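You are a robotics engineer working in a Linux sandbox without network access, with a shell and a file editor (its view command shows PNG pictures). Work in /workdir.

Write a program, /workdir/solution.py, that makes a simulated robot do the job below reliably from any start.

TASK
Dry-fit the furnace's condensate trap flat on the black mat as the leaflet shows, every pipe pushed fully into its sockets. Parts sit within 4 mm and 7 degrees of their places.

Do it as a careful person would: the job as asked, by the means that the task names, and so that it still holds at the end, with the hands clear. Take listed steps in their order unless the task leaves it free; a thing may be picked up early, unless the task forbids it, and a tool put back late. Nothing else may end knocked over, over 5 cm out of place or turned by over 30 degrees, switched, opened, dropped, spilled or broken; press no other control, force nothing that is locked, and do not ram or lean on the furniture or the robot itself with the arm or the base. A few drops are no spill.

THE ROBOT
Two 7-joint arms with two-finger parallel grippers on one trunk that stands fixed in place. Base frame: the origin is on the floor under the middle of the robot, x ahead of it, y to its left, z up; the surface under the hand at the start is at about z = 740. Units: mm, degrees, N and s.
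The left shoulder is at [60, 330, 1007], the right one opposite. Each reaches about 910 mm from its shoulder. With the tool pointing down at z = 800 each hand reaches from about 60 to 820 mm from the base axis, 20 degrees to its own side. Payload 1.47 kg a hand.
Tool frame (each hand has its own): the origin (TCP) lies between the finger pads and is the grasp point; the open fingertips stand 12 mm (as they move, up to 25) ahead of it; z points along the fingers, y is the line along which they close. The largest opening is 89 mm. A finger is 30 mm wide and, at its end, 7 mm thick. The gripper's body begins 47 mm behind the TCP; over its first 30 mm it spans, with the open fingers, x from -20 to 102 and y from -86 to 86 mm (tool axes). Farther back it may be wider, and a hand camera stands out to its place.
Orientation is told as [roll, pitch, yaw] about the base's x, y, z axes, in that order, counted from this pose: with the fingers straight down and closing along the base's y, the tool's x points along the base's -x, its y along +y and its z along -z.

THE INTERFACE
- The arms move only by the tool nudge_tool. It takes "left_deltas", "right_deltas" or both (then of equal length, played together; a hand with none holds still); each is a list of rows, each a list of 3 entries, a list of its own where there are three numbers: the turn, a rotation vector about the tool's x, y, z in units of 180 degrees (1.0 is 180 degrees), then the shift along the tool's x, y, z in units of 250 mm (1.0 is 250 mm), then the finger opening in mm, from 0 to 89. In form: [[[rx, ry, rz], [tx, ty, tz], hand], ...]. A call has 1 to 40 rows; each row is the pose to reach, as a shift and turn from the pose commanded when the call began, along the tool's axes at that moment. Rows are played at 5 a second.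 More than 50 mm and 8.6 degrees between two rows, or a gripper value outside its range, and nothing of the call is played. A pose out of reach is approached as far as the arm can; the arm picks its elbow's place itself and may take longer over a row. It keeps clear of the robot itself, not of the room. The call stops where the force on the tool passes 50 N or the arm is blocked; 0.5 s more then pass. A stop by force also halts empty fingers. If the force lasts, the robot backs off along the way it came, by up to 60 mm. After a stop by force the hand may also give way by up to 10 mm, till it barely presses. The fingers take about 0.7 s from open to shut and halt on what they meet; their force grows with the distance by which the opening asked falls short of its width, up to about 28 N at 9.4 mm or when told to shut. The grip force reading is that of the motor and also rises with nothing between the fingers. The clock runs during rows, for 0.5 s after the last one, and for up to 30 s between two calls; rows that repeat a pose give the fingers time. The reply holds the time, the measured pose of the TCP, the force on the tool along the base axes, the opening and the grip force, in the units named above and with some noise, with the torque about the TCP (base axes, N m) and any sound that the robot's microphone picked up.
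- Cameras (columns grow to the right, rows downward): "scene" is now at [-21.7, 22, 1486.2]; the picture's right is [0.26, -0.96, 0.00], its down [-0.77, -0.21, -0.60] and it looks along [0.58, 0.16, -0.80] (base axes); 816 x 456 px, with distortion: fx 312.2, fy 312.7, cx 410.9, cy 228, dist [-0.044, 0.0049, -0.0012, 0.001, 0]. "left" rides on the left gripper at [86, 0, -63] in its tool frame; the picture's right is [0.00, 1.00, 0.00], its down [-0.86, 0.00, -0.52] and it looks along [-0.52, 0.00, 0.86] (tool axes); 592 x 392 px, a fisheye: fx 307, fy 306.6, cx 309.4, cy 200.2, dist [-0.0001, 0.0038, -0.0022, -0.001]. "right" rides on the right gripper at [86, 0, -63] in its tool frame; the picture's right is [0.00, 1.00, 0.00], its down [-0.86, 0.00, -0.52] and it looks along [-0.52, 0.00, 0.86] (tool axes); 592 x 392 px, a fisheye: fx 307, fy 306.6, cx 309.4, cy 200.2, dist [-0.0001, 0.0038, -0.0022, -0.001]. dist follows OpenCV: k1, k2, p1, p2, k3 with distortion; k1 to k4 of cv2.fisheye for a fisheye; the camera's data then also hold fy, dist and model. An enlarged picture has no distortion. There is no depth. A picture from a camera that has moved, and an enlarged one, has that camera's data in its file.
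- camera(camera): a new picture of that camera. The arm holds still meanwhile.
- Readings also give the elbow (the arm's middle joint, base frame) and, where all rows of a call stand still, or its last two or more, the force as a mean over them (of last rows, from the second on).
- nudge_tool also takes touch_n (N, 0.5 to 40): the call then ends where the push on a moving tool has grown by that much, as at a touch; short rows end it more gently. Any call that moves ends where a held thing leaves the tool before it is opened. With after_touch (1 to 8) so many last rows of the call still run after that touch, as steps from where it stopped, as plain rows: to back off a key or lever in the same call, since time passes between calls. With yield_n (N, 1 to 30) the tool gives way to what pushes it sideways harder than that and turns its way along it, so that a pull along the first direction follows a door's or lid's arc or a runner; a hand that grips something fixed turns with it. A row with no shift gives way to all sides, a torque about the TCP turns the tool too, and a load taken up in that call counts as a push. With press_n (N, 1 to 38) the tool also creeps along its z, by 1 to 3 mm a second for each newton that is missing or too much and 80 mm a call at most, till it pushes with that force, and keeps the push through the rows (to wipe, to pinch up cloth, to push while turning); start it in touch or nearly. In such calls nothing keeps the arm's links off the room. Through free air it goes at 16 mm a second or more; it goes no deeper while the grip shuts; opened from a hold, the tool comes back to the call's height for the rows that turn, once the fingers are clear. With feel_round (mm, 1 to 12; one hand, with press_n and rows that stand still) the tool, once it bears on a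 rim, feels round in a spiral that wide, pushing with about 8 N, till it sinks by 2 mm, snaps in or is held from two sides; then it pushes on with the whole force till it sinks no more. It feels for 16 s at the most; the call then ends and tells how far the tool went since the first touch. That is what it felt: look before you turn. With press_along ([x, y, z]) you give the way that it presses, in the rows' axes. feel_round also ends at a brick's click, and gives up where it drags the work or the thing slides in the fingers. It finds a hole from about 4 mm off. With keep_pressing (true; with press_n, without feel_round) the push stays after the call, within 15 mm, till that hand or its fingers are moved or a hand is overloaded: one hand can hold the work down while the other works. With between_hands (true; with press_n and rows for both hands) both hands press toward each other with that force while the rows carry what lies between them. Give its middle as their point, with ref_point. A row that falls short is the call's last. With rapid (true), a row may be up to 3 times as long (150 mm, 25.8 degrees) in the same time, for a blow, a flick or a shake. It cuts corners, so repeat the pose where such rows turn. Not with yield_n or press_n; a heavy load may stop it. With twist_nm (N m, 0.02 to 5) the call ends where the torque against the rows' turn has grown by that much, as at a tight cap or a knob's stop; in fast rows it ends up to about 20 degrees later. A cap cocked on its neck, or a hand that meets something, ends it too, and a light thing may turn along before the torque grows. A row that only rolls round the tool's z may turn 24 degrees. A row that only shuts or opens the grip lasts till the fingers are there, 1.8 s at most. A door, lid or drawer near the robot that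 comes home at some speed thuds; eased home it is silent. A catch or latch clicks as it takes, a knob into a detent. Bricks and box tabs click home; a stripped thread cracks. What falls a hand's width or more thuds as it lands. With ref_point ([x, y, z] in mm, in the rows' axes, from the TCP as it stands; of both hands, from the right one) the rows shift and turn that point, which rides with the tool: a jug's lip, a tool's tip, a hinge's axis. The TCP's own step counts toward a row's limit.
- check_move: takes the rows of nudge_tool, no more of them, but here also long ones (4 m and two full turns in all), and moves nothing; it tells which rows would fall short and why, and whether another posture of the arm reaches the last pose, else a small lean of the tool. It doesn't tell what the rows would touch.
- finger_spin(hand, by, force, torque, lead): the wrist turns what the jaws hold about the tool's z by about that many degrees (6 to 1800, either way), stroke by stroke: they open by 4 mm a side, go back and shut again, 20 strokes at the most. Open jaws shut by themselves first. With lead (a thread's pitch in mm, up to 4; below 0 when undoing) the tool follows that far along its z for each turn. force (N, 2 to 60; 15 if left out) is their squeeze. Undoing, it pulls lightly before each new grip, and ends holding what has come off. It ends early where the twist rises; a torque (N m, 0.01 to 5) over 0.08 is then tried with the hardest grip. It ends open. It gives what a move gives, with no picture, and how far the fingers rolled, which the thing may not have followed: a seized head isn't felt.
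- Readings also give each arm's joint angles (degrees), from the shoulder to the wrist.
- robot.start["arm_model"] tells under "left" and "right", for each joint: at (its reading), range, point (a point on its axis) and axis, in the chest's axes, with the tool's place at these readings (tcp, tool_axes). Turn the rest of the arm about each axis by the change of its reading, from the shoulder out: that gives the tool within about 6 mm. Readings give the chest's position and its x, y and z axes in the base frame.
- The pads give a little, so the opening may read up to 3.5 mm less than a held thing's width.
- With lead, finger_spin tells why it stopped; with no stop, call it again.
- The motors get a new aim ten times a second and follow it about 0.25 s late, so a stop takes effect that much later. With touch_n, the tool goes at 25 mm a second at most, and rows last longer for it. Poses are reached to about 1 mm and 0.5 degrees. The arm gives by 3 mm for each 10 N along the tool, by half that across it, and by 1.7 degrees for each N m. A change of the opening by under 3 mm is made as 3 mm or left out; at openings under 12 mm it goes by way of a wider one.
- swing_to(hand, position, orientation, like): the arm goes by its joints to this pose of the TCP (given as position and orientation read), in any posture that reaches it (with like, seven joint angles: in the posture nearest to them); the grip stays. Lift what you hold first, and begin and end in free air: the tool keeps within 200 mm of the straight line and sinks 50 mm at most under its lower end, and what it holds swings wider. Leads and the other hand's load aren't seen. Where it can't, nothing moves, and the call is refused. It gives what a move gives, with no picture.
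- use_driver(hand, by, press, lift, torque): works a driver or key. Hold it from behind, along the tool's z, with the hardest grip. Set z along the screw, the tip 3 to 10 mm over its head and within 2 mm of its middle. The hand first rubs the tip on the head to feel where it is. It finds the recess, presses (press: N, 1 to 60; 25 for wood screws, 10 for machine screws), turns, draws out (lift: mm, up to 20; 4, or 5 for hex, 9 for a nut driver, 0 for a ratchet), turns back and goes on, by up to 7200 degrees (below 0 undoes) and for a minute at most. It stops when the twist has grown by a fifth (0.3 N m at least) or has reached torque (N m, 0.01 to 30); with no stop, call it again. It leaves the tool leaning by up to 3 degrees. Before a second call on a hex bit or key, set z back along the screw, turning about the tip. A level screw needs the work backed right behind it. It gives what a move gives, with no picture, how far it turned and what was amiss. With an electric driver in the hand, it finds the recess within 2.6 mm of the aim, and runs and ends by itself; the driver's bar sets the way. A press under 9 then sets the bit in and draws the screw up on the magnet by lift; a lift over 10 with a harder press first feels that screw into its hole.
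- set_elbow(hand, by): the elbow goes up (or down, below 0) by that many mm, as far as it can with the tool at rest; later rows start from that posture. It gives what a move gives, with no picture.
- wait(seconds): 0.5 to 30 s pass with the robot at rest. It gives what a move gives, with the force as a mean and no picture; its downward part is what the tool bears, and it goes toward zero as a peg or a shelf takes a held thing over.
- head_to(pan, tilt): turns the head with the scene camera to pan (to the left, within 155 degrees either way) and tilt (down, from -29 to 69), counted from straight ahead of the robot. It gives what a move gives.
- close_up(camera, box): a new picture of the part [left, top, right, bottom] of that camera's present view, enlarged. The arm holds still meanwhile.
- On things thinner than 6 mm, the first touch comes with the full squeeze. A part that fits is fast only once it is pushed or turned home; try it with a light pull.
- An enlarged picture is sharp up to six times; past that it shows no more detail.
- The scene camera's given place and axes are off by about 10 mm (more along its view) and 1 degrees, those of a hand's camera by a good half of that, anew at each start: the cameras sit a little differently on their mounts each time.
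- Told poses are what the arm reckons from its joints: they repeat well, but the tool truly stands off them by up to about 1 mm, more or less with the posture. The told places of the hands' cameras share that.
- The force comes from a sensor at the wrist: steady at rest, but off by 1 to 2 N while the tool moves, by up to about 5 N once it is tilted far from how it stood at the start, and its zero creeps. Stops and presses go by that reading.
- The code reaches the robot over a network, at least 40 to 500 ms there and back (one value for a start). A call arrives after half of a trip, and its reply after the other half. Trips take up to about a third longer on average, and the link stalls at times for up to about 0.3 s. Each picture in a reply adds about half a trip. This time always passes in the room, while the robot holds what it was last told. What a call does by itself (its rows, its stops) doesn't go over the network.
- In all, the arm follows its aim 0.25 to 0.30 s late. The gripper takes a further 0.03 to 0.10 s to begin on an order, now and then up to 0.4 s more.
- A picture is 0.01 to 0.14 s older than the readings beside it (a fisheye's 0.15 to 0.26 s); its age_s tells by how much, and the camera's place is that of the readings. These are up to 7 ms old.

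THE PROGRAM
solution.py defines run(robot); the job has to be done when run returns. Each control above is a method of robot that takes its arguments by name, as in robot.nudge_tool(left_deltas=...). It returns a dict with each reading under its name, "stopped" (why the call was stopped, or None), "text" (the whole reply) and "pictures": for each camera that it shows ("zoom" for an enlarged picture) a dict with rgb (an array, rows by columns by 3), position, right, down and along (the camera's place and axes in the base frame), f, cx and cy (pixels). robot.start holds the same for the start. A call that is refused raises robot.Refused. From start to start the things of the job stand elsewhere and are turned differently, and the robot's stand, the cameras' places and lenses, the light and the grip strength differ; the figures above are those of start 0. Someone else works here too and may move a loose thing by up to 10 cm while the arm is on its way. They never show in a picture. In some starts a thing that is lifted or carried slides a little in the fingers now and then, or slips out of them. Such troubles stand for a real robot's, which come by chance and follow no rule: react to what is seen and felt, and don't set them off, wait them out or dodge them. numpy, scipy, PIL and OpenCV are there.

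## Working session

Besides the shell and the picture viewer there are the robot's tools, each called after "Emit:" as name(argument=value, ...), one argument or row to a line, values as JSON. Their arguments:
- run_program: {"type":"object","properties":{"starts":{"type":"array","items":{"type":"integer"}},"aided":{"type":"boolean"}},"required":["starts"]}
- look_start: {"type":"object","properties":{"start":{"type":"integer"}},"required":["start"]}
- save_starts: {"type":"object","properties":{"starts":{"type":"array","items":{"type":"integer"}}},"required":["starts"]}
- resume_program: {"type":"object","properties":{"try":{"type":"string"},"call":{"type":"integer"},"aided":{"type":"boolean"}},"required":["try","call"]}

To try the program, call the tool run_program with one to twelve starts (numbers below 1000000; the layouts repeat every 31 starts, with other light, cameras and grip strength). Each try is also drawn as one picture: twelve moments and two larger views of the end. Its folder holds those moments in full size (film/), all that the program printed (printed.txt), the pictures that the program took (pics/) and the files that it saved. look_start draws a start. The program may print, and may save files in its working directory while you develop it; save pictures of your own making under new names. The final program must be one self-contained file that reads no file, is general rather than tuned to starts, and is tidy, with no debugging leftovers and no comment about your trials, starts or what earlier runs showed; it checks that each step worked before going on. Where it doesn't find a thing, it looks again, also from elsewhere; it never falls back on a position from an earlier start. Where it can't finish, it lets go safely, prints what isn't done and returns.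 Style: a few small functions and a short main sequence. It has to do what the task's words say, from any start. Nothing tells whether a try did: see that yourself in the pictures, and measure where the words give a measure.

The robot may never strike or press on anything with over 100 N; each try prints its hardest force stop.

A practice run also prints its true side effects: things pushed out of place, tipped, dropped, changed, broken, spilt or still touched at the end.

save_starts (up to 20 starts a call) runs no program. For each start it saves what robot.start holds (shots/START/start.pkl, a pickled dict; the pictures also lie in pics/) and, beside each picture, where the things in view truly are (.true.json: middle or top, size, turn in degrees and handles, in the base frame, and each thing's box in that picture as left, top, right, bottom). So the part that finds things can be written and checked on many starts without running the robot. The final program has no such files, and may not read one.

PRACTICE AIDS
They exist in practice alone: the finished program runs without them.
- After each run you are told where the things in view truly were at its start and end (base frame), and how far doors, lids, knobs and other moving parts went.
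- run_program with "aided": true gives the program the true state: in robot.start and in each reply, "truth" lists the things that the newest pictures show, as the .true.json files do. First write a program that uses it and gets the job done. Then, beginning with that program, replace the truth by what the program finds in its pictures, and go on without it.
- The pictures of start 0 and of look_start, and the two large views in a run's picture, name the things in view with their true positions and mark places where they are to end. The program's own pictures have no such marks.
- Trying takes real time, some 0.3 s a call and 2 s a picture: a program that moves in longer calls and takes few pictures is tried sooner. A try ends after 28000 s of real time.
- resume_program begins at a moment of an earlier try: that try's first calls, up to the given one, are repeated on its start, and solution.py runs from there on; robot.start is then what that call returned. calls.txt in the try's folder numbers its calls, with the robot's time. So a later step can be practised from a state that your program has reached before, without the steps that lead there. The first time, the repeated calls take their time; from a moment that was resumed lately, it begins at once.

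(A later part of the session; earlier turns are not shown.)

```bash
cd /workdir/runs; cut -c1-230 012_start4/log.txt; grep measure 012_start14/log.txt | cut -c1-200; sed -n 84,112p 012_start4/trace.txt | cut -c1-190 | tr -d ',' 
```

```text
[3 t11]   reply: left joints allow a turn about the tool's z of: [280.0, -70.0]
[5 t14]   reply: left joints allow a turn about the tool's z of: [310.0, -50.0]
[7 t18]   reply: left joints allow a turn about the tool's z of: [190.0, -210.0]
[9 t22]   reply: left joints allow a turn about the tool's z of: [60.0, -310.0]
[11 t26]   reply: left joints allow a turn about the tool's z of: [90.0, -260.0]
[13 t29]   reply: left joints allow a turn about the tool's z of: [230.0, -270.0]
[14 t33]   reply: right joints allow a turn about the tool's z of: [70.0, -280.0]
[16 t36]   reply: right joints allow a turn about the tool's z of: [50.0, -310.0]
[18 t40]   reply: right joints allow a turn about the tool's z of: [210.0, -190.0]
[20 t45]   reply: right joints allow a turn about the tool's z of: [310.0, -60.0]
[22 t48]   reply: right joints allow a turn about the tool's z of: [260.0, -90.0]
[24 t51]   reply: right joints allow a turn about the tool's z of: [270.0, -230.0]
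[25 t84]   reply: left joints allow a turn about the tool's z of: [320.0, -50.0]
[27 t88]   reply: left joints allow a turn about the tool's z of: [230.0, -160.0]
[29 t92]   reply: left joints allow a turn about the tool's z of: [120.0, -280.0]
[31 t105]   reply: left joints allow a turn about the tool's z of: [160.0, -270.0]
[32 t109]   reply: right joints allow a turn about the tool's z of: [280.0, -70.0]
[34 t113]   reply: right joints allow a turn about the tool's z of: [150.0, -200.0]
[36 t118]   reply: right joints allow a turn about the tool's z of: [50.0, -310.0]
[37 t118] survey edge 327.5 14 parts [array([-5.8, -7.1, -3.2, -0.3, -0.1, -0.2]), array([-2.2,  3.8,  8.8, -0.5, -0.3, -0.4])]
[37 t118] STEP 0 grey tee
[38 t129]   reply: right joints allow a turn about the tool's z of: [270.0, -230.0]
[39 t132]   reply: left joints allow a turn about the tool's z of: [180.0, -210.0]
[40 t132]  examine l white tee [591.1  90.7  74.3] s1.00 err[ 0.8 -1.   0.3] z757.0 tilt0
[40 t132]  carry l white tee w 52.6 [593.8 100.1 764.7 -15.7   0. ] -> [660.1 209.3 764.7 -15.8   0. ]
[41 t134]   reply: left joints allow a turn about the tool's z of: [180.0, -200.0]
[42 t136]   reply: left joints allow a turn about the tool's z of: [180.0, -200.0]
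[43 t138]   reply: left joints allow a turn about the tool's z of: [180.0, -200.0]
[44 t139]   reply: left joints allow a turn about the tool's z of: [180.0, -200.0]
[45 t140]   reply: left joints allow a turn about the tool's z of: [160.0, -210.0]
[46 t143]   reply: left joints allow a turn about the tool's z of: [160.0, -210.0]
[47 t144]   reply: left joints allow a turn about the tool's z of: [160.0, -210.0]
[48 t145]   reply: left joints allow a turn about the tool's z of: [160.0, -210.0]
[49 t146]   reply: left joints allow a turn about the tool's z of: [160.0, -210.0]
[50 t148]   reply: left joints allow a turn about the tool's z of: [160.0, -210.0]
[51 t149]   reply: left joints allow a turn about the tool's z of: [160.0, -210.0]
[52 t151]   reply: left joints allow a turn about the tool's z of: [230.0, -180.0]
[53 t155]   reply: right joints allow a turn about the tool's z of: [260.0, -140.0]
[54 t155]  examine r grey tee [ 745.8 -206.8  149.1] s1.00 err[0.5 1.2 0.1] z757.0 tilt0
[54 t155]  carry r grey tee w 52.6 [ 737.5 -201.8  764.7   59.1    0. ] -> [559.5  54.7 764.7   0.    0. ]
[55 t156]   reply: right joints allow a turn about the tool's z of: [240.0, -130.0]
[56 t159]   reply: right joints allow a turn about the tool's z of: [240.0, -130.0]
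[57 t160]   reply: right joints allow a turn about the tool's z of: [240.0, -130.0]
[58 t161]   reply: right joints allow a turn about the tool's z of: [240.0, -130.0]
[59 t164]   reply: right joints allow a turn about the tool's z of: [170.0, -230.0]
[60 t166]   reply: right joints allow a turn about the tool's z of: [170.0, -240.0]
[61 t168]   reply: right joints allow a turn about the tool's z of: [170.0, -240.0]
[62 t169]   reply: right joints allow a turn about the tool's z of: [170.0, -240.0]
[63 t170]   reply: right joints allow a turn about the tool's z of: [170.0, -240.0]
[64 t171]   reply: right joints allow a turn about the tool's z of: [170.0, -240.0]
[65 t172]   reply: right joints allow a turn about the tool's z of: [170.0, -230.0]
[66 t176]   reply: right joints allow a turn about the tool's z of: [190.0, -230.0]
[67 t181]   reply: left joints allow a turn about the tool's z of: [300.0, -70.0]
[68 t181]  examine l grey tee [560.3  42.9  90.4] s1.00 err[ 0.3 -1.4  0.4] z757.0 tilt0
[68 t181]  joint r (180, 8, 0, 180, 0)
[68 t181] STEP 1 long pipe
[69 t186]   reply: left joints allow a turn about the tool's z of: [190.0, -190.0]
[70 t186]  examine l long pipe [412.6 458.6  -2.9] s1.00 err[ 0.6 -0.4  0.1] z753.0 tilt90
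[70 t186]  carry l long pipe w 26 [412.6 458.6 767.5  -2.9   0. ] -> [448.3  42.2 767.5   0.4   0. ]
[71 t188]   reply: left joints allow a turn about the tool's z of: [200.0, -190.0]
[72 t190]   reply: left joints allow a turn about the tool's z of: [200.0, -190.0]
[73 t192]   reply: left joints allow a turn about the tool's z of: [200.0, -190.0]
[74 t193]   reply: left joints allow a turn about the tool's z of: [200.0, -190.0]
[75 t197]   reply: left joints allow a turn about the tool's z of: [260.0, -130.0]
[76 t199]   reply: left joints allow a turn about the tool's z of: [260.0, -180.0]
[77 t200]   reply: left joints allow a turn about the tool's z of: [260.0, -180.0]
[78 t201]   reply: left joints allow a turn about the tool's z of: [260.0, -130.0]
[79 t204]   reply: left joints allow a turn about the tool's z of: [230.0, -180.0]
[80 t212]   reply: right joints allow a turn about the tool's z of: [340.0, -30.0]
[81 t212]  measure trap [559.6  44.5   0. ] offset [29.5  1.  -0.5] s1.00 err[-0.8  0.4 -0.5] z753.0 tilt90 host err[-0.4  0.2  0. ] z757.0 tilt0
[82 t214]   reply: right joints allow a turn about the tool's z of: [350.0, -80.0]
[83 t217]   reply: right joints allow a turn about the tool's z of: [350.0, -80.0]
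[84 t220]   reply: left joints allow a turn about the tool's z of: [230.0, -150.0]
[85 t221]   reply: left joints allow a turn about the tool's z of: [230.0, -170.0]
[86 t224]   reply: left joints allow a turn about the tool's z of: [230.0, -170.0]
[87 t226]   reply: left joints allow a turn about the tool's z of: [230.0, -160.0]
[88 t227]   reply: left joints allow a turn about the tool's z of: [230.0, -170.0]
[89 t228]   reply: right joints allow a turn about the tool's z of: [350.0, -80.0]
[90 t229]   reply: right joints allow a turn about the tool's z of: [350.0, -80.0]
[91 t231]   reply: right joints allow a turn about the tool's z of: [350.0, -80.0]
[91 t231]   slide_in ok
[92 t233]   reply: right joints allow a turn about the tool's z of: [350.0, -80.0]
[93 t234]   reply: right joints allow a turn about the tool's z of: [340.0, -90.0]
[94 t236]   reply: right joints allow a turn about the tool's z of: [350.0, -80.0]
[95 t238]   reply: right joints allow a turn about the tool's z of: [350.0, -80.0]
[96 t239]   reply: right joints allow a turn about the tool's z of: [350.0, -80.0]
[97 t241]   reply: right joints allow a turn about the tool's z of: [350.0, -80.0]
[98 t242]   reply: right joints allow a turn about the tool's z of: [350.0, -80.0]
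[99 t243]   reply: right joints allow a turn about the tool's z of: [350.0, -80.0]
[100 t245]   reply: right joints allow a turn about the tool's z of: [350.0, -80.0]
[101 t246]   reply: right joints allow a turn about the tool's z of: [350.0, -80.0]
[102 t247]   reply: right joints allow a turn about the tool's z of: [350.0, -70.0]
[103 t248]   reply: right joints allow a turn about the tool's z of: [350.0, -70.0]
[104 t249]   reply: right joints allow a turn about the tool's z of: [350.0, -70.0]
[105 t251]   reply: right joints allow a turn about the tool's z of: [350.0, -70.0]
[106 t252]   reply: right joints allow a turn about the tool's z of: [350.0, -70.0]
[107 t253]   reply: right joints allow a turn about the tool's z of: [350.0, -70.0]
[108 t254]   reply: right joints allow a turn about the tool's z of: [350.0, -70.0]
[109 t258]   reply: right joints allow a turn about the tool's z of: [350.0, -80.0]
[109 t258]   press_home ok
[110 t259]   reply: left joints allow a turn about the tool's z of: [230.0, -160.0]
[111 t260]   reply: left joints allow a turn about the tool's z of: [230.0, -170.0]
[112 t261]   reply: left joints allow a turn about the tool's z of: [230.0, -150.0]
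[113 t264]   reply: left joints allow a turn about the tool's z of: [230.0, -180.0]
[114 t265]   reply: right joints allow a turn about the tool's z of: [340.0, -90.0]
[115 t267]   reply: right joints allow a turn about the tool's z of: [350.0, -80.0]
[116 t268]   reply: right joints allow a turn about the tool's z of: [350.0, -80.0]
[117 t269]   reply: right joints allow a turn about the tool's z of: [350.0, -80.0]
[118 t270]   reply: right joints allow a turn about the tool's z of: [350.0, -80.0]
[118 t270]   tug ok
[119 t272]   reply: right joints allow a turn about the tool's z of: [350.0, -80.0]
[120 t274]   reply: right joints allow a turn about the tool's z of: [340.0, -40.0]
[121 t274]  measure trap [565.   45.    0.2] offset [3.8 0.3 0.1] s1.00 err[1.2 0.3 0.1] z755.0 tilt88 host err[-0.1  0.7 -0.8] z757.0 tilt0
[121 t274]  joint r (180, 8, 0, 180, 0)
[122 t276]   reply: right joints allow a turn about the tool's z of: [340.0, -40.0]
[123 t276]  measure trap [565.   44.9   0.5] offset [ 3.9 -0.2  0.4] s1.00 err[1.1 0.3 0.2] z755.0 tilt88 host err[-0.2  0.6 -0.5] z757.0 tilt0
[124 t279]   reply: right joints allow a turn about the tool's z of: [350.0, -80.0]
[125 t281]   reply: right joints allow a turn about the tool's z of: [350.0, -80.0]
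[126 t282]   reply: right joints allow a turn about the tool's z of: [350.0, -80.0]
[127 t283]   reply: right joints allow a turn about the tool's z of: [350.0, -80.0]
[128 t285]   reply: right joints allow a turn about the tool's z of: [350.0, -80.0]
[129 t287]   reply: left joints allow a turn about the tool's z of: [230.0, -150.0]
[130 t289]   reply: left joints allow a turn about the tool's z of: [230.0, -170.0]
[131 t291]   reply: left joints allow a turn about the tool's z of: [230.0, -170.0]
[132 t292]   reply: left joints allow a turn about the tool's z of: [230.0, -170.0]
[133 t294]   reply: left joints allow a turn about the tool's z of: [230.0, -170.0]
[134 t295]   reply: left joints allow a turn about the tool's z of: [230.0, -170.0]
[135 t296]   reply: right joints allow a turn about the tool's z of: [350.0, -80.0]
[136 t298]   reply: right joints allow a turn about the tool's z of: [350.0, -80.0]
[137 t299]   reply: right joints allow a turn about the tool's z of: [350.0, -80.0]
[137 t299]   slide_in ok
[138 t300]   reply: right joints allow a turn about the tool's z of: [350.0, -80.0]
[139 t301]   reply: right joints allow a turn about the tool's z of: [350.0, -90.0]
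[140 t303]   reply: right joints allow a turn about the tool's z of: [350.0, -80.0]
[141 t304]   reply: right joints allow a turn about the tool's z of: [350.0, -80.0]
[142 t306]   reply: right joints allow a turn about the tool's z of: [350.0, -80.0]
[143 t308]   reply: right joints allow a turn about the tool's z of: [350.0, -80.0]
[144 t309]   reply: right joints allow a turn about the tool's z of: [350.0, -80.0]
[145 t311]   reply: right joints allow a turn about the tool's z of: [350.0, -80.0]
[146 t312]   reply: right joints allow a turn about the tool's z of: [350.0, -80.0]
[147 t313]   reply: right joints allow a turn about the tool's z of: [350.0, -70.0]
[148 t314]   reply: right joints allow a turn about the tool's z of: [350.0, -70.0]
[149 t316]   reply: right joints allow a turn about the tool's z of: [350.0, -70.0]
[150 t317]   reply: right joints allow a turn about the tool's z of: [350.0, -70.0]
[151 t318]   reply: right joints allow a turn about the tool's z of: [350.0, -70.0]
[152 t319]   reply: right joints allow a turn about the tool's z of: [350.0, -70.0]
[153 t321]   reply: right joints allow a turn about the tool's z of: [350.0, -70.0]
[154 t322]   reply: right joints allow a turn about the tool's z of: [350.0, -70.0]
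[155 t323]   reply: right joints allow a turn about the tool's z of: [350.0, -70.0]
[156 t326]   reply: right joints allow a turn about the tool's z of: [350.0, -80.0]
[156 t326]   press_home ok
[157 t327]   reply: left joints allow a turn about the tool's z of: [230.0, -160.0]
[158 t328]   reply: left joints allow a turn about the tool's z of: [230.0, -170.0]
[159 t330]   reply: left joints allow a turn about the tool's z of: [230.0, -150.0]
[160 t332]   reply: left joints allow a turn about the tool's z of: [230.0, -180.0]
[161 t334]   reply: right joints allow a turn about the tool's z of: [350.0, -90.0]
[162 t335]   reply: right joints allow a turn about the tool's z of: [350.0, -80.0]
[163 t337]   reply: right joints allow a turn about the tool's z of: [350.0, -80.0]
[164 t338]   reply: right joints allow a turn about the tool's z of: [350.0, -80.0]
[165 t339]   reply: right joints allow a turn about the tool's z of: [350.0, -80.0]
[165 t339]   tug ok
[166 t340]   reply: right joints allow a turn about the tool's z of: [350.0, -80.0]
[167 t343]   reply: right joints allow a turn about the tool's z of: [340.0, -30.0]
[168 t343]  measure trap [567.8  45.4   0.1] offset [ 6.9  0.4 -0.3] s1.00 err[1.9 0.9 0.4] z755.0 tilt89 host err[-0.2  1.1  0.1] z757.0 tilt0
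[168 t343]  joint r (180, 8, 0, 180, 0)
[169 t345]   reply: right joints allow a turn about the tool's z of: [340.0, -30.0]
[170 t345]  measure trap [567.5  45.4   0.1] offset [ 6.6  0.5 -0.2] s1.00 err[1.9 0.8 0.3] z755.0 tilt89 host err[-0.5  1.1  0.1] z757.0 tilt0
[171 t347]   reply: right joints allow a turn about the tool's z of: [350.0, -80.0]
[172 t350]   reply: right joints allow a turn about the tool's z of: [350.0, -80.0]
[173 t352]   reply: left joints allow a turn about the tool's z of: [230.0, -150.0]
[174 t354]   reply: left joints allow a turn about the tool's z of: [230.0, -170.0]
[175 t356]   reply: left joints allow a turn about the tool's z of: [230.0, -170.0]
[176 t357]   reply: right joints allow a turn about the tool's z of: [350.0, -80.0]
[177 t358]   reply: right joints allow a turn about the tool's z of: [350.0, -80.0]
[178 t360]   reply: right joints allow a turn about the tool's z of: [350.0, -80.0]
[178 t360]   slide_in ok
[179 t361]   reply: right joints allow a turn about the tool's z of: [350.0, -80.0]
[180 t362]   reply: right joints allow a turn about the tool's z of: [340.0, -90.0]
[181 t364]   reply: right joints allow a turn about the tool's z of: [350.0, -80.0]
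[182 t366]   reply: right joints allow a turn about the tool's z of: [350.0, -80.0]
[183 t367]   reply: right joints allow a turn about the tool's z of: [350.0, -80.0]
[184 t369]   reply: right joints allow a turn about the tool's z of: [350.0, -80.0]
[185 t370]   reply: right joints allow a turn about the tool's z of: [350.0, -80.0]
[186 t372]   reply: right joints allow a turn about the tool's z of: [350.0, -80.0]
[187 t373]   reply: right joints allow a turn about the tool's z of: [350.0, -70.0]
[188 t374]   reply: right joints allow a turn about the tool's z of: [350.0, -70.0]
[189 t375]   reply: right joints allow a turn about the tool's z of: [350.0, -70.0]
[190 t376]   reply: right joints allow a turn about the tool's z of: [350.0, -70.0]
[191 t378]   reply: right joints allow a turn about the tool's z of: [350.0, -70.0]
[192 t379]   reply: right joints allow a turn about the tool's z of: [350.0, -70.0]
[193 t380]   reply: right joints allow a turn about the tool's z of: [350.0, -70.0]
[194 t381]   reply: right joints allow a turn about the tool's z of: [350.0, -70.0]
[195 t382]   reply: right joints allow a turn about the tool's z of: [350.0, -70.0]
[196 t384]   reply: right joints allow a turn about the tool's z of: [350.0, -70.0]
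[197 t387]   reply: right joints allow a turn about the tool's z of: [350.0, -80.0]
[197 t387]   press_home ok
[198 t388]   reply: left joints allow a turn about the tool's z of: [230.0, -160.0]
[199 t389]   reply: left joints allow a turn about the tool's z of: [230.0, -170.0]
[200 t391]   reply: left joints allow a turn about the tool's z of: [230.0, -150.0]
[201 t394]   reply: left joints allow a turn about the tool's z of: [230.0, -180.0]
[202 t396]   reply: right joints allow a turn about the tool's z of: [340.0, -90.0]
[203 t398]   reply: right joints allow a turn about the tool's z of: [350.0, -80.0]
[204 t399]   reply: right joints allow a turn about the tool's z of: [350.0, -80.0]
[205 t400]   reply: right joints allow a turn about the tool's z of: [350.0, -80.0]
[206 t402]   reply: right joints allow a turn about the tool's z of: [350.0, -80.0]
[206 t402]   tug ok
[207 t403]   reply: right joints allow a turn about the tool's z of: [350.0, -80.0]
[208 t405]   reply: right joints allow a turn about the tool's z of: [340.0, -40.0]
[209 t405]  measure trap [570.5  46.4   0.5] offset [9.7 0.2 0.1] s1.00 err[1.8 0.4 0.4] z755.0 tilt89 host err[-0.6  1.1 -0.5] z757.0 tilt0
[209 t405] PRINT Not done: 13 parts are not fitted; the long pipe did not stay in its place.
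[210 t411]   reply: right joints allow a turn about the tool's z of: [270.0, -230.0]
[210 t411] END
[83 t222]   reply: left joints allow a turn about the tool's z of: [150.0, -240.0] / stopped in row 3 (left hand): the held thing left the tool; the commanded pose is now the measured one
[83 t222] TROUBLE in carry the left hand was stopped: stopped in row 3 (left hand): the held thing left the tool; the commanded pose is now the measured one
[86 t231]  measure trap [519.8  46.   -0.2] offset None None host err[ 0.8  1.7 -0.2] z757.0 tilt0
[101 t263]  measure trap [519.9  45.7  -0.4] offset [29.1  2.9 -0.2] s1.00 err[ 0.8  0.5 -0.2] z753.0 tilt90 host err[ 0.9  1.4 -0.4] z757.0 tilt0
[142 t329]  measure trap [526.3  47.   -1.4] offset [ 5.7  1.2 -0.8] s0.99 err[ 1.6  0.9 -1.6] z755.0 tilt88 host err[ 0.5  0.7 -0.4] z757.0 tilt0
[145 t343]  measure trap [525.5  45.9  -1.4] offset [ 5.6  1.3 -0.7] s1.00 err[ 0.9 -0.2 -1.6] z755.0 tilt88 host err[-0.3 -0.4 -0.4] z757.0 tilt0
[192 t414]  measure trap [527.6  45.9  -2. ] offset [ 7.1  1.2 -0.9] s1.00 err[ 0.6 -0.2 -1.1] z755.0 tilt89 host err[-1.  -0.4  0. ] z757.0 tilt0
84 219.5 l 9 [616.2 163.9 842.4] [-0.3 -0.1 -179.9] F [-0.3 -0.2 0.1] M [0.01 -0.02 0.0] o 13.5 0.1 | [434.0 43.0 769.2] [0.2 0.1 0.1] q [-30 47 60 96 -45 64 44]
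85 221.1 l 5 [617.3 45.1 813.4] [0.3 0.1 -179.9] F [-0.1 0.0 0.2] M [-0.01 0.0 0.0] o 13.5 0.1 | [433.9 43.0 769.3] [0.3 -0.1 0.4] q [-11 56 56 84 -48 66 53]
86 223.6 l 2 [616.4 44.9 767.0] [0.3 0.0 -179.9] F [-0.4 -0.1 0.0] M [0.0 -0.04 0.01] o 13.5 0.1 | [433.9 43.2 769.3] [0.4 -0.3 0.3] q [-10 59 52 85 -50 62 54]
87 225.6 l 3 [616.4 44.1 768.2] [-0.2 0.0 -179.9] F [-0.2 0.0 0.2] M [-0.01 0.0 0.01] o 13.5 0.0 | [433.9 43.2 769.3] [0.4 -0.3 0.2] q [-9 59 52 84 -50 62 54]
88 226.8 l 3 [616.6 44.1 767.3] [-0.2 0.0 -179.9] F [-0.1 0.0 0.3] M [0.0 0.02 0.01] o 13.5 0.0 | [433.9 43.2 769.3] [0.3 0.0 0.2] q [-9 59 52 84 -50 62 54]
89 228.0 r 2 [433.9 43.2 769.2] [0.1 -8.1 0.3] F [0.2 -0.3 0.5] M [0.02 0.07 0.02] o 26.1 27.6 | [616.7 44.1 767.4] [-0.1 -0.1 0.3] q [45 26 1 120 -13 29 -123]
90 229.2 r 3 [433.8 44.0 773.4] [0.1 -8.1 0.3] F [0.4 -0.2 -0.3] M [0.03 0.06 0.0] o 26.1 28.1 | [616.7 44.1 767.4] [0.0 0.0 0.2] q [45 25 2 120 -13 29 -123]
91 231.4 r 1 [469.9 44.6 772.5] [0.0 -8.0 -0.1] F [-3.2 -0.2 0.4] M [0.0 -0.03 -0.01] o 26.1 27.0 | [618.0 44.9 767.4] [3.2 -0.5 -0.6] q [42 29 2 114 -12 32 -126]
92 232.6 r 2 [471.4 44.1 772.6] [0.0 -8.1 -0.1] F [0.0 -0.2 0.1] M [0.03 0.01 0.0] o 38.0 0.1 | [616.3 44.2 767.4] [-0.1 -0.2 0.2] q [42 29 2 114 -12 32 -126]
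93 234.2 r 5 [390.4 44.1 773.1] [0.0 -8.1 -0.1] F [0.6 -0.3 0.0] M [0.03 0.08 0.0] o 38.0 0.0 | [616.4 44.2 767.5] [-0.2 -0.2 0.2] q [47 21 3 127 -15 28 -117]
94 236.0 r 6 [398.1 44.5 767.4] [0.0 0.4 -0.1] F [0.1 0.1 0.3] M [-0.01 0.0 -0.01] o 13.9 0.2 | [616.4 44.2 767.5] [-0.2 -0.2 0.1] q [42 25 6 120 -4 35 -129]
95 237.7 r 5 [406.5 45.4 767.2] [-0.1 0.6 0.2] F [-6.8 0.1 1.9] M [0.02 0.04 -0.01] o 13.9 0.1 | [619.5 44.9 769.4] [4.8 -0.3 0.9] q [41 26 6 119 -4 36 -130]
96 239.3 r 5 [412.1 47.1 766.6] [-0.3 1.0 0.4] F [-15.0 -0.6 4.0] M [0.01 0.07 -0.06] o 13.9 0.0 | [624.1 46.8 771.0] [12.5 -0.4 0.6] q [40 27 7 117 -4 37 -131]
97 240.7 r 4 [415.2 48.0 766.4] [-0.3 1.3 0.7] F [-21.2 -0.9 5.0] M [0.06 0.09 -0.07] o 13.9 0.0 | [627.4 48.5 771.6] [17.7 -0.2 -0.5] q [40 28 7 116 -4 38 -132]
98 242.1 r 4 [418.2 49.2 766.4] [-0.5 1.3 1.0] F [-27.2 -0.9 6.4] M [0.06 0.08 -0.09] o 13.9 0.2 | [630.2 50.5 772.3] [22.3 0.2 -1.4] q [40 28 7 115 -4 38 -132]
99 243.3 r 3 [419.8 49.5 766.5] [-0.6 1.6 1.1] F [-31.0 -2.0 7.6] M [0.07 0.15 -0.1] o 13.9 0.6 | [631.7 50.9 772.5] [25.0 0.4 -1.1] q [40 28 7 114 -4 39 -132]
100 244.6 r 3 [421.6 49.8 766.4] [-0.6 1.8 1.2] F [-33.5 -1.6 6.7] M [0.09 0.21 -0.1] o 13.9 0.0 | [633.6 51.4 773.4] [28.0 0.5 -1.0] q [39 29 7 114 -4 39 -132]
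101 245.8 r 3 [422.8 50.0 766.8] [-0.6 1.9 1.3] F [-36.2 -1.3 7.6] M [0.09 0.18 -0.1] o 13.9 0.1 | [634.6 52.3 773.6] [29.8 0.8 -1.0] q [39 29 7 114 -4 40 -133]
102 247.0 r 3 [424.3 50.1 766.7] [-0.6 2.0 1.4] F [-37.4 -1.2 7.0] M [0.07 0.21 -0.1] o 13.9 0.1 | [635.7 52.5 774.2] [31.8 0.9 -0.9] q [39 29 7 113 -4 40 -133]
103 248.2 r 3 [424.9 50.0 766.7] [-0.7 2.1 1.4] F [-37.2 -0.9 5.2] M [0.12 0.2 -0.1] o 13.9 0.5 | [636.7 53.0 774.4] [33.1 0.7 -0.8] q [39 29 7 113 -4 40 -133]
104 249.4 r 3 [425.6 50.0 766.8] [-0.7 2.2 1.4] F [-39.2 -1.4 6.0] M [0.08 0.22 -0.1] o 13.9 0.1 | [637.1 53.2 774.9] [34.2 0.7 -0.9] q [39 29 7 113 -4 40 -133]
105 250.7 r 3 [426.5 50.4 766.7] [-0.8 2.2 1.4] F [-39.6 -1.3 4.7] M [0.06 0.19 -0.1] o 13.9 0.0 | [638.1 53.7 775.2] [35.7 0.7 -0.8] q [39 29 7 113 -4 40 -133]
106 251.9 r 3 [426.9 50.5 766.7] [-0.8 2.3 1.4] F [-40.5 -1.6 5.0] M [0.05 0.2 -0.11] o 13.9 0.0 | [638.5 53.9 775.4] [36.3 0.6 -0.8] q [39 30 7 112 -4 41 -133]
107 253.1 r 3 [427.6 49.9 766.9] [-0.8 2.3 1.5] F [-40.1 -1.3 2.9] M [0.08 0.18 -0.09] o 13.5 0.1 | [639.2 53.9 775.6] [37.5 0.6 -0.6] q [39 30 7 112 -4 41 -133]
108 254.3 r 3 [428.4 50.0 766.8] [-0.9 2.3 1.6] F [-41.4 -1.9 3.8] M [0.1 0.16 -0.12] o 13.5 0.1 | [639.7 54.1 775.9] [38.8 0.5 -0.7] q [39 30 7 112 -4 41 -133]
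109 257.8 r 14 [398.0 45.3 772.9] [-0.2 0.1 0.0] F [0.4 -0.1 -0.1] M [0.03 0.05 0.0] o 13.9 0.1 | [616.5 43.8 766.7] [0.2 -0.2 0.2] q [41 24 8 120 -5 36 -128]
110 258.6 l 1 [622.2 44.4 767.5] [-0.2 0.0 -179.9] F [-0.4 -0.2 0.0] M [0.01 -0.03 0.0] o 13.5 0.2 | [398.0 45.3 772.8] [0.4 -0.2 0.0] q [-9 60 52 82 -50 63 53]
111 259.7 l 2 [622.4 44.9 812.3] [0.3 0.1 -179.9] F [-0.2 -0.1 0.2] M [0.01 -0.01 0.01] o 13.5 0.1 | [398.0 45.4 772.8] [0.4 -0.2 0.1] q [-10 56 56 82 -48 67 52]
112 261.1 l 3 [621.2 163.8 842.6] [0.4 0.2 180.0] F [-0.5 -0.4 0.4] M [0.03 -0.02 0.01] o 13.5 0.1 | [397.9 45.5 772.8] [0.2 -0.4 0.4] q [-30 48 60 96 -45 64 43]
```

```bash
cd /workdir; ls; wc -l p_*.py
```

```text
__pycache__
build.sh
exp.py
lib0.py
p_arm.py
p_dev.py
p_geom.py
p_job.py
p_plan.py
p_vision.py
pics
runs
shots
solution.py
start0
tmp
  131 p_arm.py
   66 p_dev.py
  139 p_geom.py
  440 p_job.py
  177 p_plan.py
  258 p_vision.py
 1211 total
```

```bash
cd /workdir; cat p_geom.py p_arm.py
```

```text
"""Dry-fit the condensate trap on the mat, in the order of the leaflet's steps.

Every part is first laid on the mat in front of its socket and measured there. One hand then
slides it in and presses it home against the fingers of the other, and tries it with a light pull.
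Lengths are in mm and angles in degrees. A pose on the mat is an array (x, y, yaw).
"""
from collections import namedtuple
from dataclasses import dataclass
from itertools import islice, product

import cv2
import numpy as np
from scipy.ndimage import distance_transform_edt, gaussian_filter1d, map_coordinates
from scipy.optimize import least_squares
from scipy.spatial.transform import Rotation

MAT_Z = 740.0
PIPE_R, FITTING_R = 13.0, 16.6
AXIS_Z = MAT_Z + FITTING_R
SOCKET_DEPTH = 19.0


# ---------------------------------------------------------------- geometry

def wrap(angle):
    return (angle + 180) % 360 - 180


def unit(angle):
    return np.array([np.cos(np.radians(angle)), np.sin(np.radians(angle))])


def bearing(vector):
    return np.degrees(np.arctan2(vector[1], vector[0]))


def turn(axes, angles):
    return Rotation.from_euler(axes, angles, degrees=True).as_matrix()


def frame(position, axes=np.eye(3)):
    pose = np.eye(4)
    pose[:3, :3], pose[:3, 3] = axes, position
    return pose


def transform(pose, points):
    """Points given relative to a pose on the mat, in the base frame; heights are kept."""
    points = np.array(points, float)
    points[..., :2] = pose[:2] + points[..., :2] @ np.array([unit(pose[2]), unit(pose[2] + 90)])
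    return points


def compose(pose, local):
    return transform(pose, local) + (0, 0, pose[2])


def invert(pose):
    return compose(np.array([0, 0, -pose[2]]), (-pose[0], -pose[1], 0))


# ---------------------------------------------------------------- the parts

def ring(centre, direction, radius):
    angles = np.linspace(0, 2 * np.pi, 40, endpoint=False)
    across = np.outer(np.cos(angles), unit(direction + 90))
    return np.c_[np.array(centre) + radius * across, radius * np.sin(angles)]


def tube(direction, *stations):
    """A convex body of revolution, from (distance along its axis, radius) pairs."""
    return np.vstack([ring(at * unit(direction), direction, radius) for at, radius in stations])


def barrel(direction, start, end, radius=FITTING_R):
    return tube(direction, (start, radius), (end, radius))


# pieces: convex bodies about the axis; twin: the turn after which it looks the same;
# grips: (x, y, direction in which the fingers close, width)
Kind = namedtuple("Kind", "pieces radius colour twin grips")


def pipe(length, colour):
    spots = sorted({0, length / 2 - 20, 20 - length / 2}, key=abs)
    return Kind([barrel(0, -length / 2, length / 2, PIPE_R)], PIPE_R, colour, 180,
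                [(x, 0, 90, 26) for x in spots] + [(0, 0, 0, length)] * (length < 70))


def tee(colour):
    return Kind([barrel(90, -36, 36), barrel(0, 0, 36)], FITTING_R, colour, 360,
                [(9.7, 0, 0, 52.6), (0, 0, 90, 72)])


def elbow():
    bend = [ring(10 - 10 * unit(a), a + 90, 16) for a in range(0, 91, 15)]
    bend = np.vstack(bend + [ring((17, 0), 0, 16), ring((0, 17), 90, 16)])
    return Kind([bend, barrel(0, 17, 36), barrel(90, 17, 36)], FITTING_R, "white", 360,
                [(10, 4, 0, 52), (4, 10, 90, 52)])


def end_fitting(pieces, colour):
    """A cap, adapter or barb: its mouth is at x = -12."""
    length = max(piece[:, 0].max() for piece in pieces) + 12
    return Kind(pieces, FITTING_R, colour, 360, [(0, 0, 90, 33), (length / 2 - 12, 0, 0, length)])


KINDS = {
    "grey tee": tee("grey"),
    "white tee": tee("white"),
    "elbow": elbow(),
    "long pipe": pipe(130, "red"),
    "medium pipe": pipe(90, "blue"),
    "short pipe": pipe(60, "white"),
    "cap": end_fitting([tube(0, (-12, FITTING_R), (9.3, FITTING_R), (12, 13.5))], "white"),
    "adapter": end_fitting([barrel(0, -12, 15.5), barrel(0, 15, 33, 12.8)], "white"),
    "barb": end_fitting([barrel(0, -12, 12), tube(0, (11, 8), (30, 8), (36, 7))], "orange"),
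}


@dataclass(eq=False)
class Part:
    kind: str
    pose: np.ndarray
    fitted: bool = False
    support: float = 0.0
    merit: float = 0.0

    def height(self):
        return AXIS_Z if self.fitted else MAT_Z + KINDS[self.kind].radius

    def pieces(self):
        return [transform(self.pose, piece) + (0, 0, self.height())
                for piece in KINDS[self.kind].pieces]

    def at(self, pose):
        return Part(self.kind, np.array(pose, float), self.fitted)


# ---------------------------------------------------------------- the hands
# A hand's pose is an array (x, y, z, heading, lean). The heading points to the camera's side,
# and a positive lean tips the gripper's body that way.

DOWN = np.diag([-1.0, 1.0, -1.0])
CAMERA = np.array([86.0, 0.0, -63.0])
FINGER_HALF_WIDTH, FINGER_THICKNESS = 15.0, 13.0
BODY = np.array([(x, y * side, z) for side in (1, -1) for x, y, z in (
    (-15, 30, 25), (15, 30, 25), (-20, 86, -47), (20, 86, -47), (110, 25, -47), (115, 25, -90),
    (-57, 40, -93), (-45, 45, -250), (45, 45, -250))], float)


class Trouble(Exception):
    """A step did not go as planned."""


def tool_axes(pose):
    return turn("z", pose[3] - 180) @ DOWN @ turn("y", -pose[4])


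def tool_points(pose, points):
    return pose[:3] + points @ tool_axes(pose).T


def raised(pose, height):
    return pose + (0, 0, height, 0, 0)


def shifted(pose, offset):
    return pose + np.r_[offset, 0, 0, 0]


def low_pose(spot, height, heading, lean, opening, gap=2.0):
    """The pose with the fingertips just over the mat and the fingers' middle through a point."""
    tip = np.interp(opening, [26, 33, 45, 53, 60, 70, 89], [25.5, 25, 23.8, 22.6, 21.4, 19.2, 12.5])
    tilt = np.radians(lean)
    z = MAT_Z + gap + tip * np.cos(tilt) + FINGER_HALF_WIDTH * abs(np.sin(tilt))
    return np.r_[spot + unit(heading) * (z - height) * np.tan(tilt), z, heading, lean]


def camera_pose(eye, heading, lean):
    pose = np.r_[eye, heading, lean].astype(float)
    pose[:3] -= tool_axes(pose) @ CAMERA
    return pose


class Hand:
    def __init__(self, robot, readings, name):
        self.robot, self.readings, self.name = robot, readings, name
        self.side = 1 if name == "left" else -1
        self.shoulder = np.array([60.0, 330.0 * self.side, 1007.0])
        self.rest = np.array([380.0, 420.0 * self.side, 1000.0, 0.0, 0.0])
        self.opening = 89.0
        self.mounting = np.zeros(6)

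    def read(self, name):
        return np.array(self.readings[f"{self.name}_{name}"], float)

    def axes(self):
        return turn("xyz", self.read("orientation")) @ DOWN

    def pose(self):
        axes = self.axes()
        return np.r_[self.read("position"), bearing(axes[:, 1]) + 90, bearing(-axes[2, ::-2])]

    def twist(self, pose):
        """The wrist's turn from pointing the camera away from the shoulder."""
        return wrap(pose[3] - bearing(pose[:2] - self.shoulder[:2]))

    def slack(self, pose):
        """How much farther the arm could stretch."""
        wrist = tool_points(pose, np.array([0, 0, -247.0])) - self.shoulder
        return 648 - np.hypot(np.linalg.norm(wrist[:2]) - 76, wrist[2])

    def between(self, start, goal, step=45):
        """Poses on the straight way, with the wrist turning the way that does not wind it up."""
        change = goal - start
        swing = bearing(goal[:2] - self.shoulder[:2]) - bearing(start[:2] - self.shoulder[:2])
        change[3] = self.twist(goal) - self.twist(start) + swing
        count = int(max(np.linalg.norm(change[:3]) / step, np.hypot(*change[3:]) / 7.5)) + 1
        return [start + change * k / count for k in range(1, count + 1)]

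    def play(self, rows, **options):
        rows = [[list(map(float, spin)), list(map(float, shift)), float(self.opening)] for spin, shift in rows]
        self.readings.update(self.robot.nudge_tool(**{f"{self.name}_deltas": rows}, **options))
        if self.readings["stopped"] and "touch_n" not in options:
            raise Trouble(f"the {self.name} hand was stopped: {self.readings['stopped']}")

    def move(self, *goals, opening=None, step=45, settle=0, **options):
        self.opening = self.opening if opening is None else opening
        path = [self.pose()]
        for goal in goals:
            path += self.between(path[-1], goal, step)
        path = path[1:] + path[-1:] * settle
        for first in range(0, len(path), 40):
            position, axes = self.read("position"), self.axes()
            self.play([(Rotation.from_matrix(axes.T @ tool_axes(pose)).as_rotvec() / np.pi,
                        (pose[:3] - position) @ axes / 250) for pose in path[first:first + 40]], **options)
        if "touch_n" not in options and np.linalg.norm(self.read("position") - goals[-1][:3]) > 12:
            raise Trouble(f"the {self.name} hand did not reach its goal")

    def trim(self, goal):
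        """Take out what is left between the hand and its goal."""
        for _ in range(3):
            error = self.pose() - goal
            if np.linalg.norm(error[:3]) < 0.5 and abs(wrap(error[3])) < 0.4:
                return
            self.move(goal, settle=2)

    def shift(self, offset, settle=2):
        """Move on from the commanded pose, so that a push that is already there is kept."""
        count = int(np.linalg.norm(offset) / 5) + 1
        steps = [min(k / count, 1) for k in range(1, count + 1 + settle)]
        self.play([(np.zeros(3), share * offset @ self.axes() / 250) for share in steps])

    def set_opening(self, opening):
        self.opening = opening
        self.shift(np.zeros(3), settle=1)

    def holds(self, width):
        return abs(self.read("opening") - width + 1) < 4.5 and self.read("gripper_force") > 8

    def swing_to_rest(self):
        self.readings.update(self.robot.swing_to(
            hand=self.name, position=self.rest[:3].tolist(), orientation=[0, 0, -180],
            like=[-15, -15, 0, 115, 0, 80, 0]))

    def picture(self):
        return View(self.robot.camera(camera=self.name)["pictures"][self.name], self.mounting)
```

```bash
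cd /workdir; cat p_plan.py
```

```text
# ---------------------------------------------------------------- the leaflet's steps
# In the trap's frame: where each part sits, the way it is pushed, and the spot to back it at.

Step = namedtuple("Step", "kind place push backstop")
STEPS = [
    Step("grey tee", (0, 0, 90), None, None),
    Step("long pipe", (-82, 0, 0), 0, (36, 0)),
    Step("elbow", (-164, 0, -90), 0, (36, 0)),
    Step("short pipe", (-164, -47, 90), 90, (-164, 16.6)),
    Step("elbow", (-164, -94, 0), 90, (-164, 16.6)),
    Step("medium pipe", (-102, -94, 0), 180, (-180.6, -94)),
    Step("white tee", (-40, -94, -90), 180, (-180.6, -94)),
    Step("short pipe", (-40, -141, -90), 90, (-40, -77.4)),
    Step("medium pipe", (22, -94, 0), 180, (-180.6, -94)),
    Step("short pipe", (0, 47, 90), -90, (0, -16.6)),
    Step("short pipe", (47, 0, 0), 180, (-180.6, 0)),
    Step("adapter", (0, 70, 90), -90, (0, -16.6)),
    Step("cap", (70, 0, 0), 180, (-180.6, 0)),
    Step("barb", (-40, -164, -90), 90, (-40, -77.4)),
]
STAGING_GAP = SOCKET_DEPTH + 11


def seated(trap, step, gap=0.0):
    """The step's part in the trap, or drawn out of its seat by gap."""
    back = np.r_[gap * unit(step.push or 0), 0]
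    return Part(step.kind, compose(trap, step.place - back), fitted=gap < SOCKET_DEPTH)


def rear_end(trap, step, gap=0.0):
    """The point of the part's axis that is pushed on."""
    part, way = seated(trap, step, gap), unit(trap[2] + step.push)
    return part.pose[:2] + way * ((np.vstack(part.pieces())[:, :2] - part.pose[:2]) @ way).min()


# ---------------------------------------------------------------- planning

class Table:
    """A map of the mat, and of the leaflet and whatever else stands behind it."""
    ORIGIN, SHAPE, CELL = np.array([220.0, -800.0]), (340, 640), 2.5

    def __init__(self, views):
        xy = grid(self.ORIGIN, self.SHAPE, self.CELL)
        votes = np.zeros(self.SHAPE)
        for view in views:
            light, shown = view.sample(view.light, xy, MAT_Z), view.shows(xy, MAT_Z)
            level = np.percentile(light[shown & (view.slant(xy) < 35)], 35)
            votes += shown * np.where(light < 1.5 * level, 1, -1)
        mat = cv2.morphologyEx(np.uint8(votes >= 0), cv2.MORPH_CLOSE, np.ones((21, 21)))
        mat = cv2.morphologyEx(np.pad(mat, 1), cv2.MORPH_OPEN, np.ones((81, 81)))[1:-1, 1:-1] > 0
        self.near_edge = xy[np.argmax(mat[:, np.abs(xy[0, :, 1]) < 450].mean(axis=1) > 0.7), 0, 0]
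        mat &= xy[..., 0] >= self.near_edge
        wall = ~mat & (xy[..., 0] > self.near_edge + 200)
        self.from_edge = distance_transform_edt(mat) * self.CELL
        self.from_wall = (distance_transform_edt(~wall) - distance_transform_edt(wall)) * self.CELL

    def read(self, image, points):
        return map_coordinates(image, ((points[:, :2] - self.ORIGIN) / self.CELL).T, order=1, mode="nearest")

    def on_mat(self, part):
        """How far the part lies inside the mat's rim."""
        return self.read(self.from_edge, np.vstack(part.pieces())).min()

    def headroom(self, pose):
        """How far a hand stays from the leaflet, which leans back."""
        points = tool_points(pose, BODY)
        return (self.read(self.from_wall, points) + 0.4 * (points[:, 2] - MAT_Z)).min()

    def room(self, parts):
        """A function that tells how far some points stay from these parts."""
        taken = footprint([piece for part in parts for piece in part.pieces()], self.ORIGIN, self.SHAPE, self.CELL)
        distances = cv2.distanceTransform(1 - taken, cv2.DIST_L2, 5) * self.CELL
        return lambda points: self.read(distances, points).min()

    def strain(self, hand, pose):
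        """A cost that grows as a pose nears the arm's limits or the leaflet, and is infinite beyond."""
        margins = np.array([hand.slack(pose) - 8, 2 * (160 - abs(hand.twist(pose))), 2 * (self.headroom(pose) - 6)])
        return np.inf if margins.min() < 0 else np.sum(np.maximum(40 - margins, 0) ** 2) / 40


def finger_points(pose, opening):
    """The outline of the fingers up to the height of the parts."""
    return tool_points(pose, np.array([(x, side * (opening / 2 + y), z) for side in (1, -1) for z in (24, -8)
                                       for x in (-15, 0, 15) for y in (0, FINGER_THICKNESS)]))


def grip_pose(part, grip, flip, lean):
    x, y, closing, width = grip
    return low_pose(transform(part.pose, (x, y)), part.height(), part.pose[2] + closing + flip, lean, width)


Carry = namedtuple("Carry", "cost hand width pick place")


def carries(table, hands, part, goal, room):
    """The ways to take a part and lay it down at a pose, best first."""
    kind, ways = KINDS[part.kind], []
    for hand, grip, flip, lean in product(hands, kind.grips, (90, -90), (0, -10, 10, -19, 19, -28)):
        def cost(pose):
            gap = room(finger_points(pose, grip[3] + 12))
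            return np.inf if gap < 1 else table.strain(hand, pose) + 3 * max(8 - gap, 0)

        pick = grip_pose(part, grip, flip, lean)
        pick_cost = cost(pick) + abs(lean) + 5 * kind.grips.index(grip)
        for twin in range(0, 360, kind.twin) if np.isfinite(pick_cost) else ():
            place = grip_pose(part.at(goal + (0, 0, twin)), grip, flip, lean)
            effort = abs(hand.twist(place) - hand.twist(pick)) / 20 - hand.slack(pick) / 30
            ways.append(Carry(pick_cost + cost(place) + effort, hand, grip[3], pick, place))
    return sorted((way for way in ways if np.isfinite(way.cost)), key=lambda way: way.cost)


def free_poses(table, part, room, near):
    """Poses on the mat with room all round the part, the nearest first."""
    spots = grid(np.array([table.near_edge + 60, -520]), (12, 36), 30).reshape(-1, 2)
    for spot in sorted(spots, key=lambda spot: np.linalg.norm(spot - near)):
        for spin in (0, 45, -45, 90, -90):
            laid = part.at(np.r_[spot, part.pose[2] + spin])
            if table.on_mat(laid) > 40 and room(np.vstack([*laid.pieces(), laid.pose])) > 30:
                yield laid.pose


def reach_toward(pose, way):
    """How far the gripper's body stands out from the TCP along a way on the mat."""
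    return ((tool_points(pose, BODY)[:, :2] - pose[:2]) @ way).max()


def stance(point, push, flip, lean, clearance):
    """Nearly shut fingers that stand just behind a point and face the way of a push."""
    behind = FINGER_HALF_WIDTH / np.cos(np.radians(lean)) + clearance
    return low_pose(point - behind * unit(push), AXIS_Z, push + flip, lean, 0)


def sliding_grip(step):
    """The grip across the part from which it is slid into its seat."""
    along = wrap(step.push - step.place[2])
    if "pipe" in step.kind:
        return (-12 * np.cos(np.radians(along)), 0, 90, 26)
    return next(grip for grip in KINDS[step.kind].grips if (grip[2] - along) % 180 == 90)


class Joint(namedtuple("Joint", "step pusher holder flip grip_lean push_lean hold_flip hold_lean")):
    """Which hand does what at a step, and how it stands."""

    def grip(self, part, trap):
        grip = sliding_grip(self.step)
        flip = self.step.push + self.flip - self.step.place[2] - grip[2]
        return grip_pose(part, grip, flip, self.grip_lean)

    def push(self, trap, clearance):
        return stance(rear_end(trap, self.step), trap[2] + self.step.push, self.flip, self.push_lean, clearance)

    def hold(self, trap, clearance):
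        backstop = transform(trap, self.step.backstop)
        return stance(backstop, trap[2] + self.step.push + 180, self.hold_flip, self.hold_lean, clearance)


def plan_joint(table, hands, trap, step):
    way = unit(trap[2] + step.push)

    def cost(joint):
        hold = joint.hold(trap, 0)
        works = [joint.grip(seated(trap, step), trap), joint.push(trap, 0)]
        apart = min((hold[:2] - pose[:2]) @ way - reach_toward(pose, way) - reach_toward(hold, -way) for pose in works)
        if apart < 8 or (works[1][1] - hold[1]) * joint.pusher.side < -60:
            return np.inf
        poses = [joint.grip(seated(trap, step, STAGING_GAP), trap), joint.push(trap, 6)]
        return (sum(table.strain(joint.pusher, pose) for pose in poses) + table.strain(joint.holder, hold)
                + max(50 - apart, 0) + abs(joint.grip_lean) + 5 * abs(joint.push_lean) + 2 * abs(joint.hold_lean))

    joints = [Joint(step, *pair, *rest) for pair in (hands, hands[::-1])
              for rest in product((180, 0), (0, 8, -8, 16), (0, 6, -6), (180, 0), (0, 9, -9))]
    best = min(joints, key=cost)
    if np.isinf(cost(best)):
        raise Trouble("the hands cannot both get at the joint")
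    return best
```

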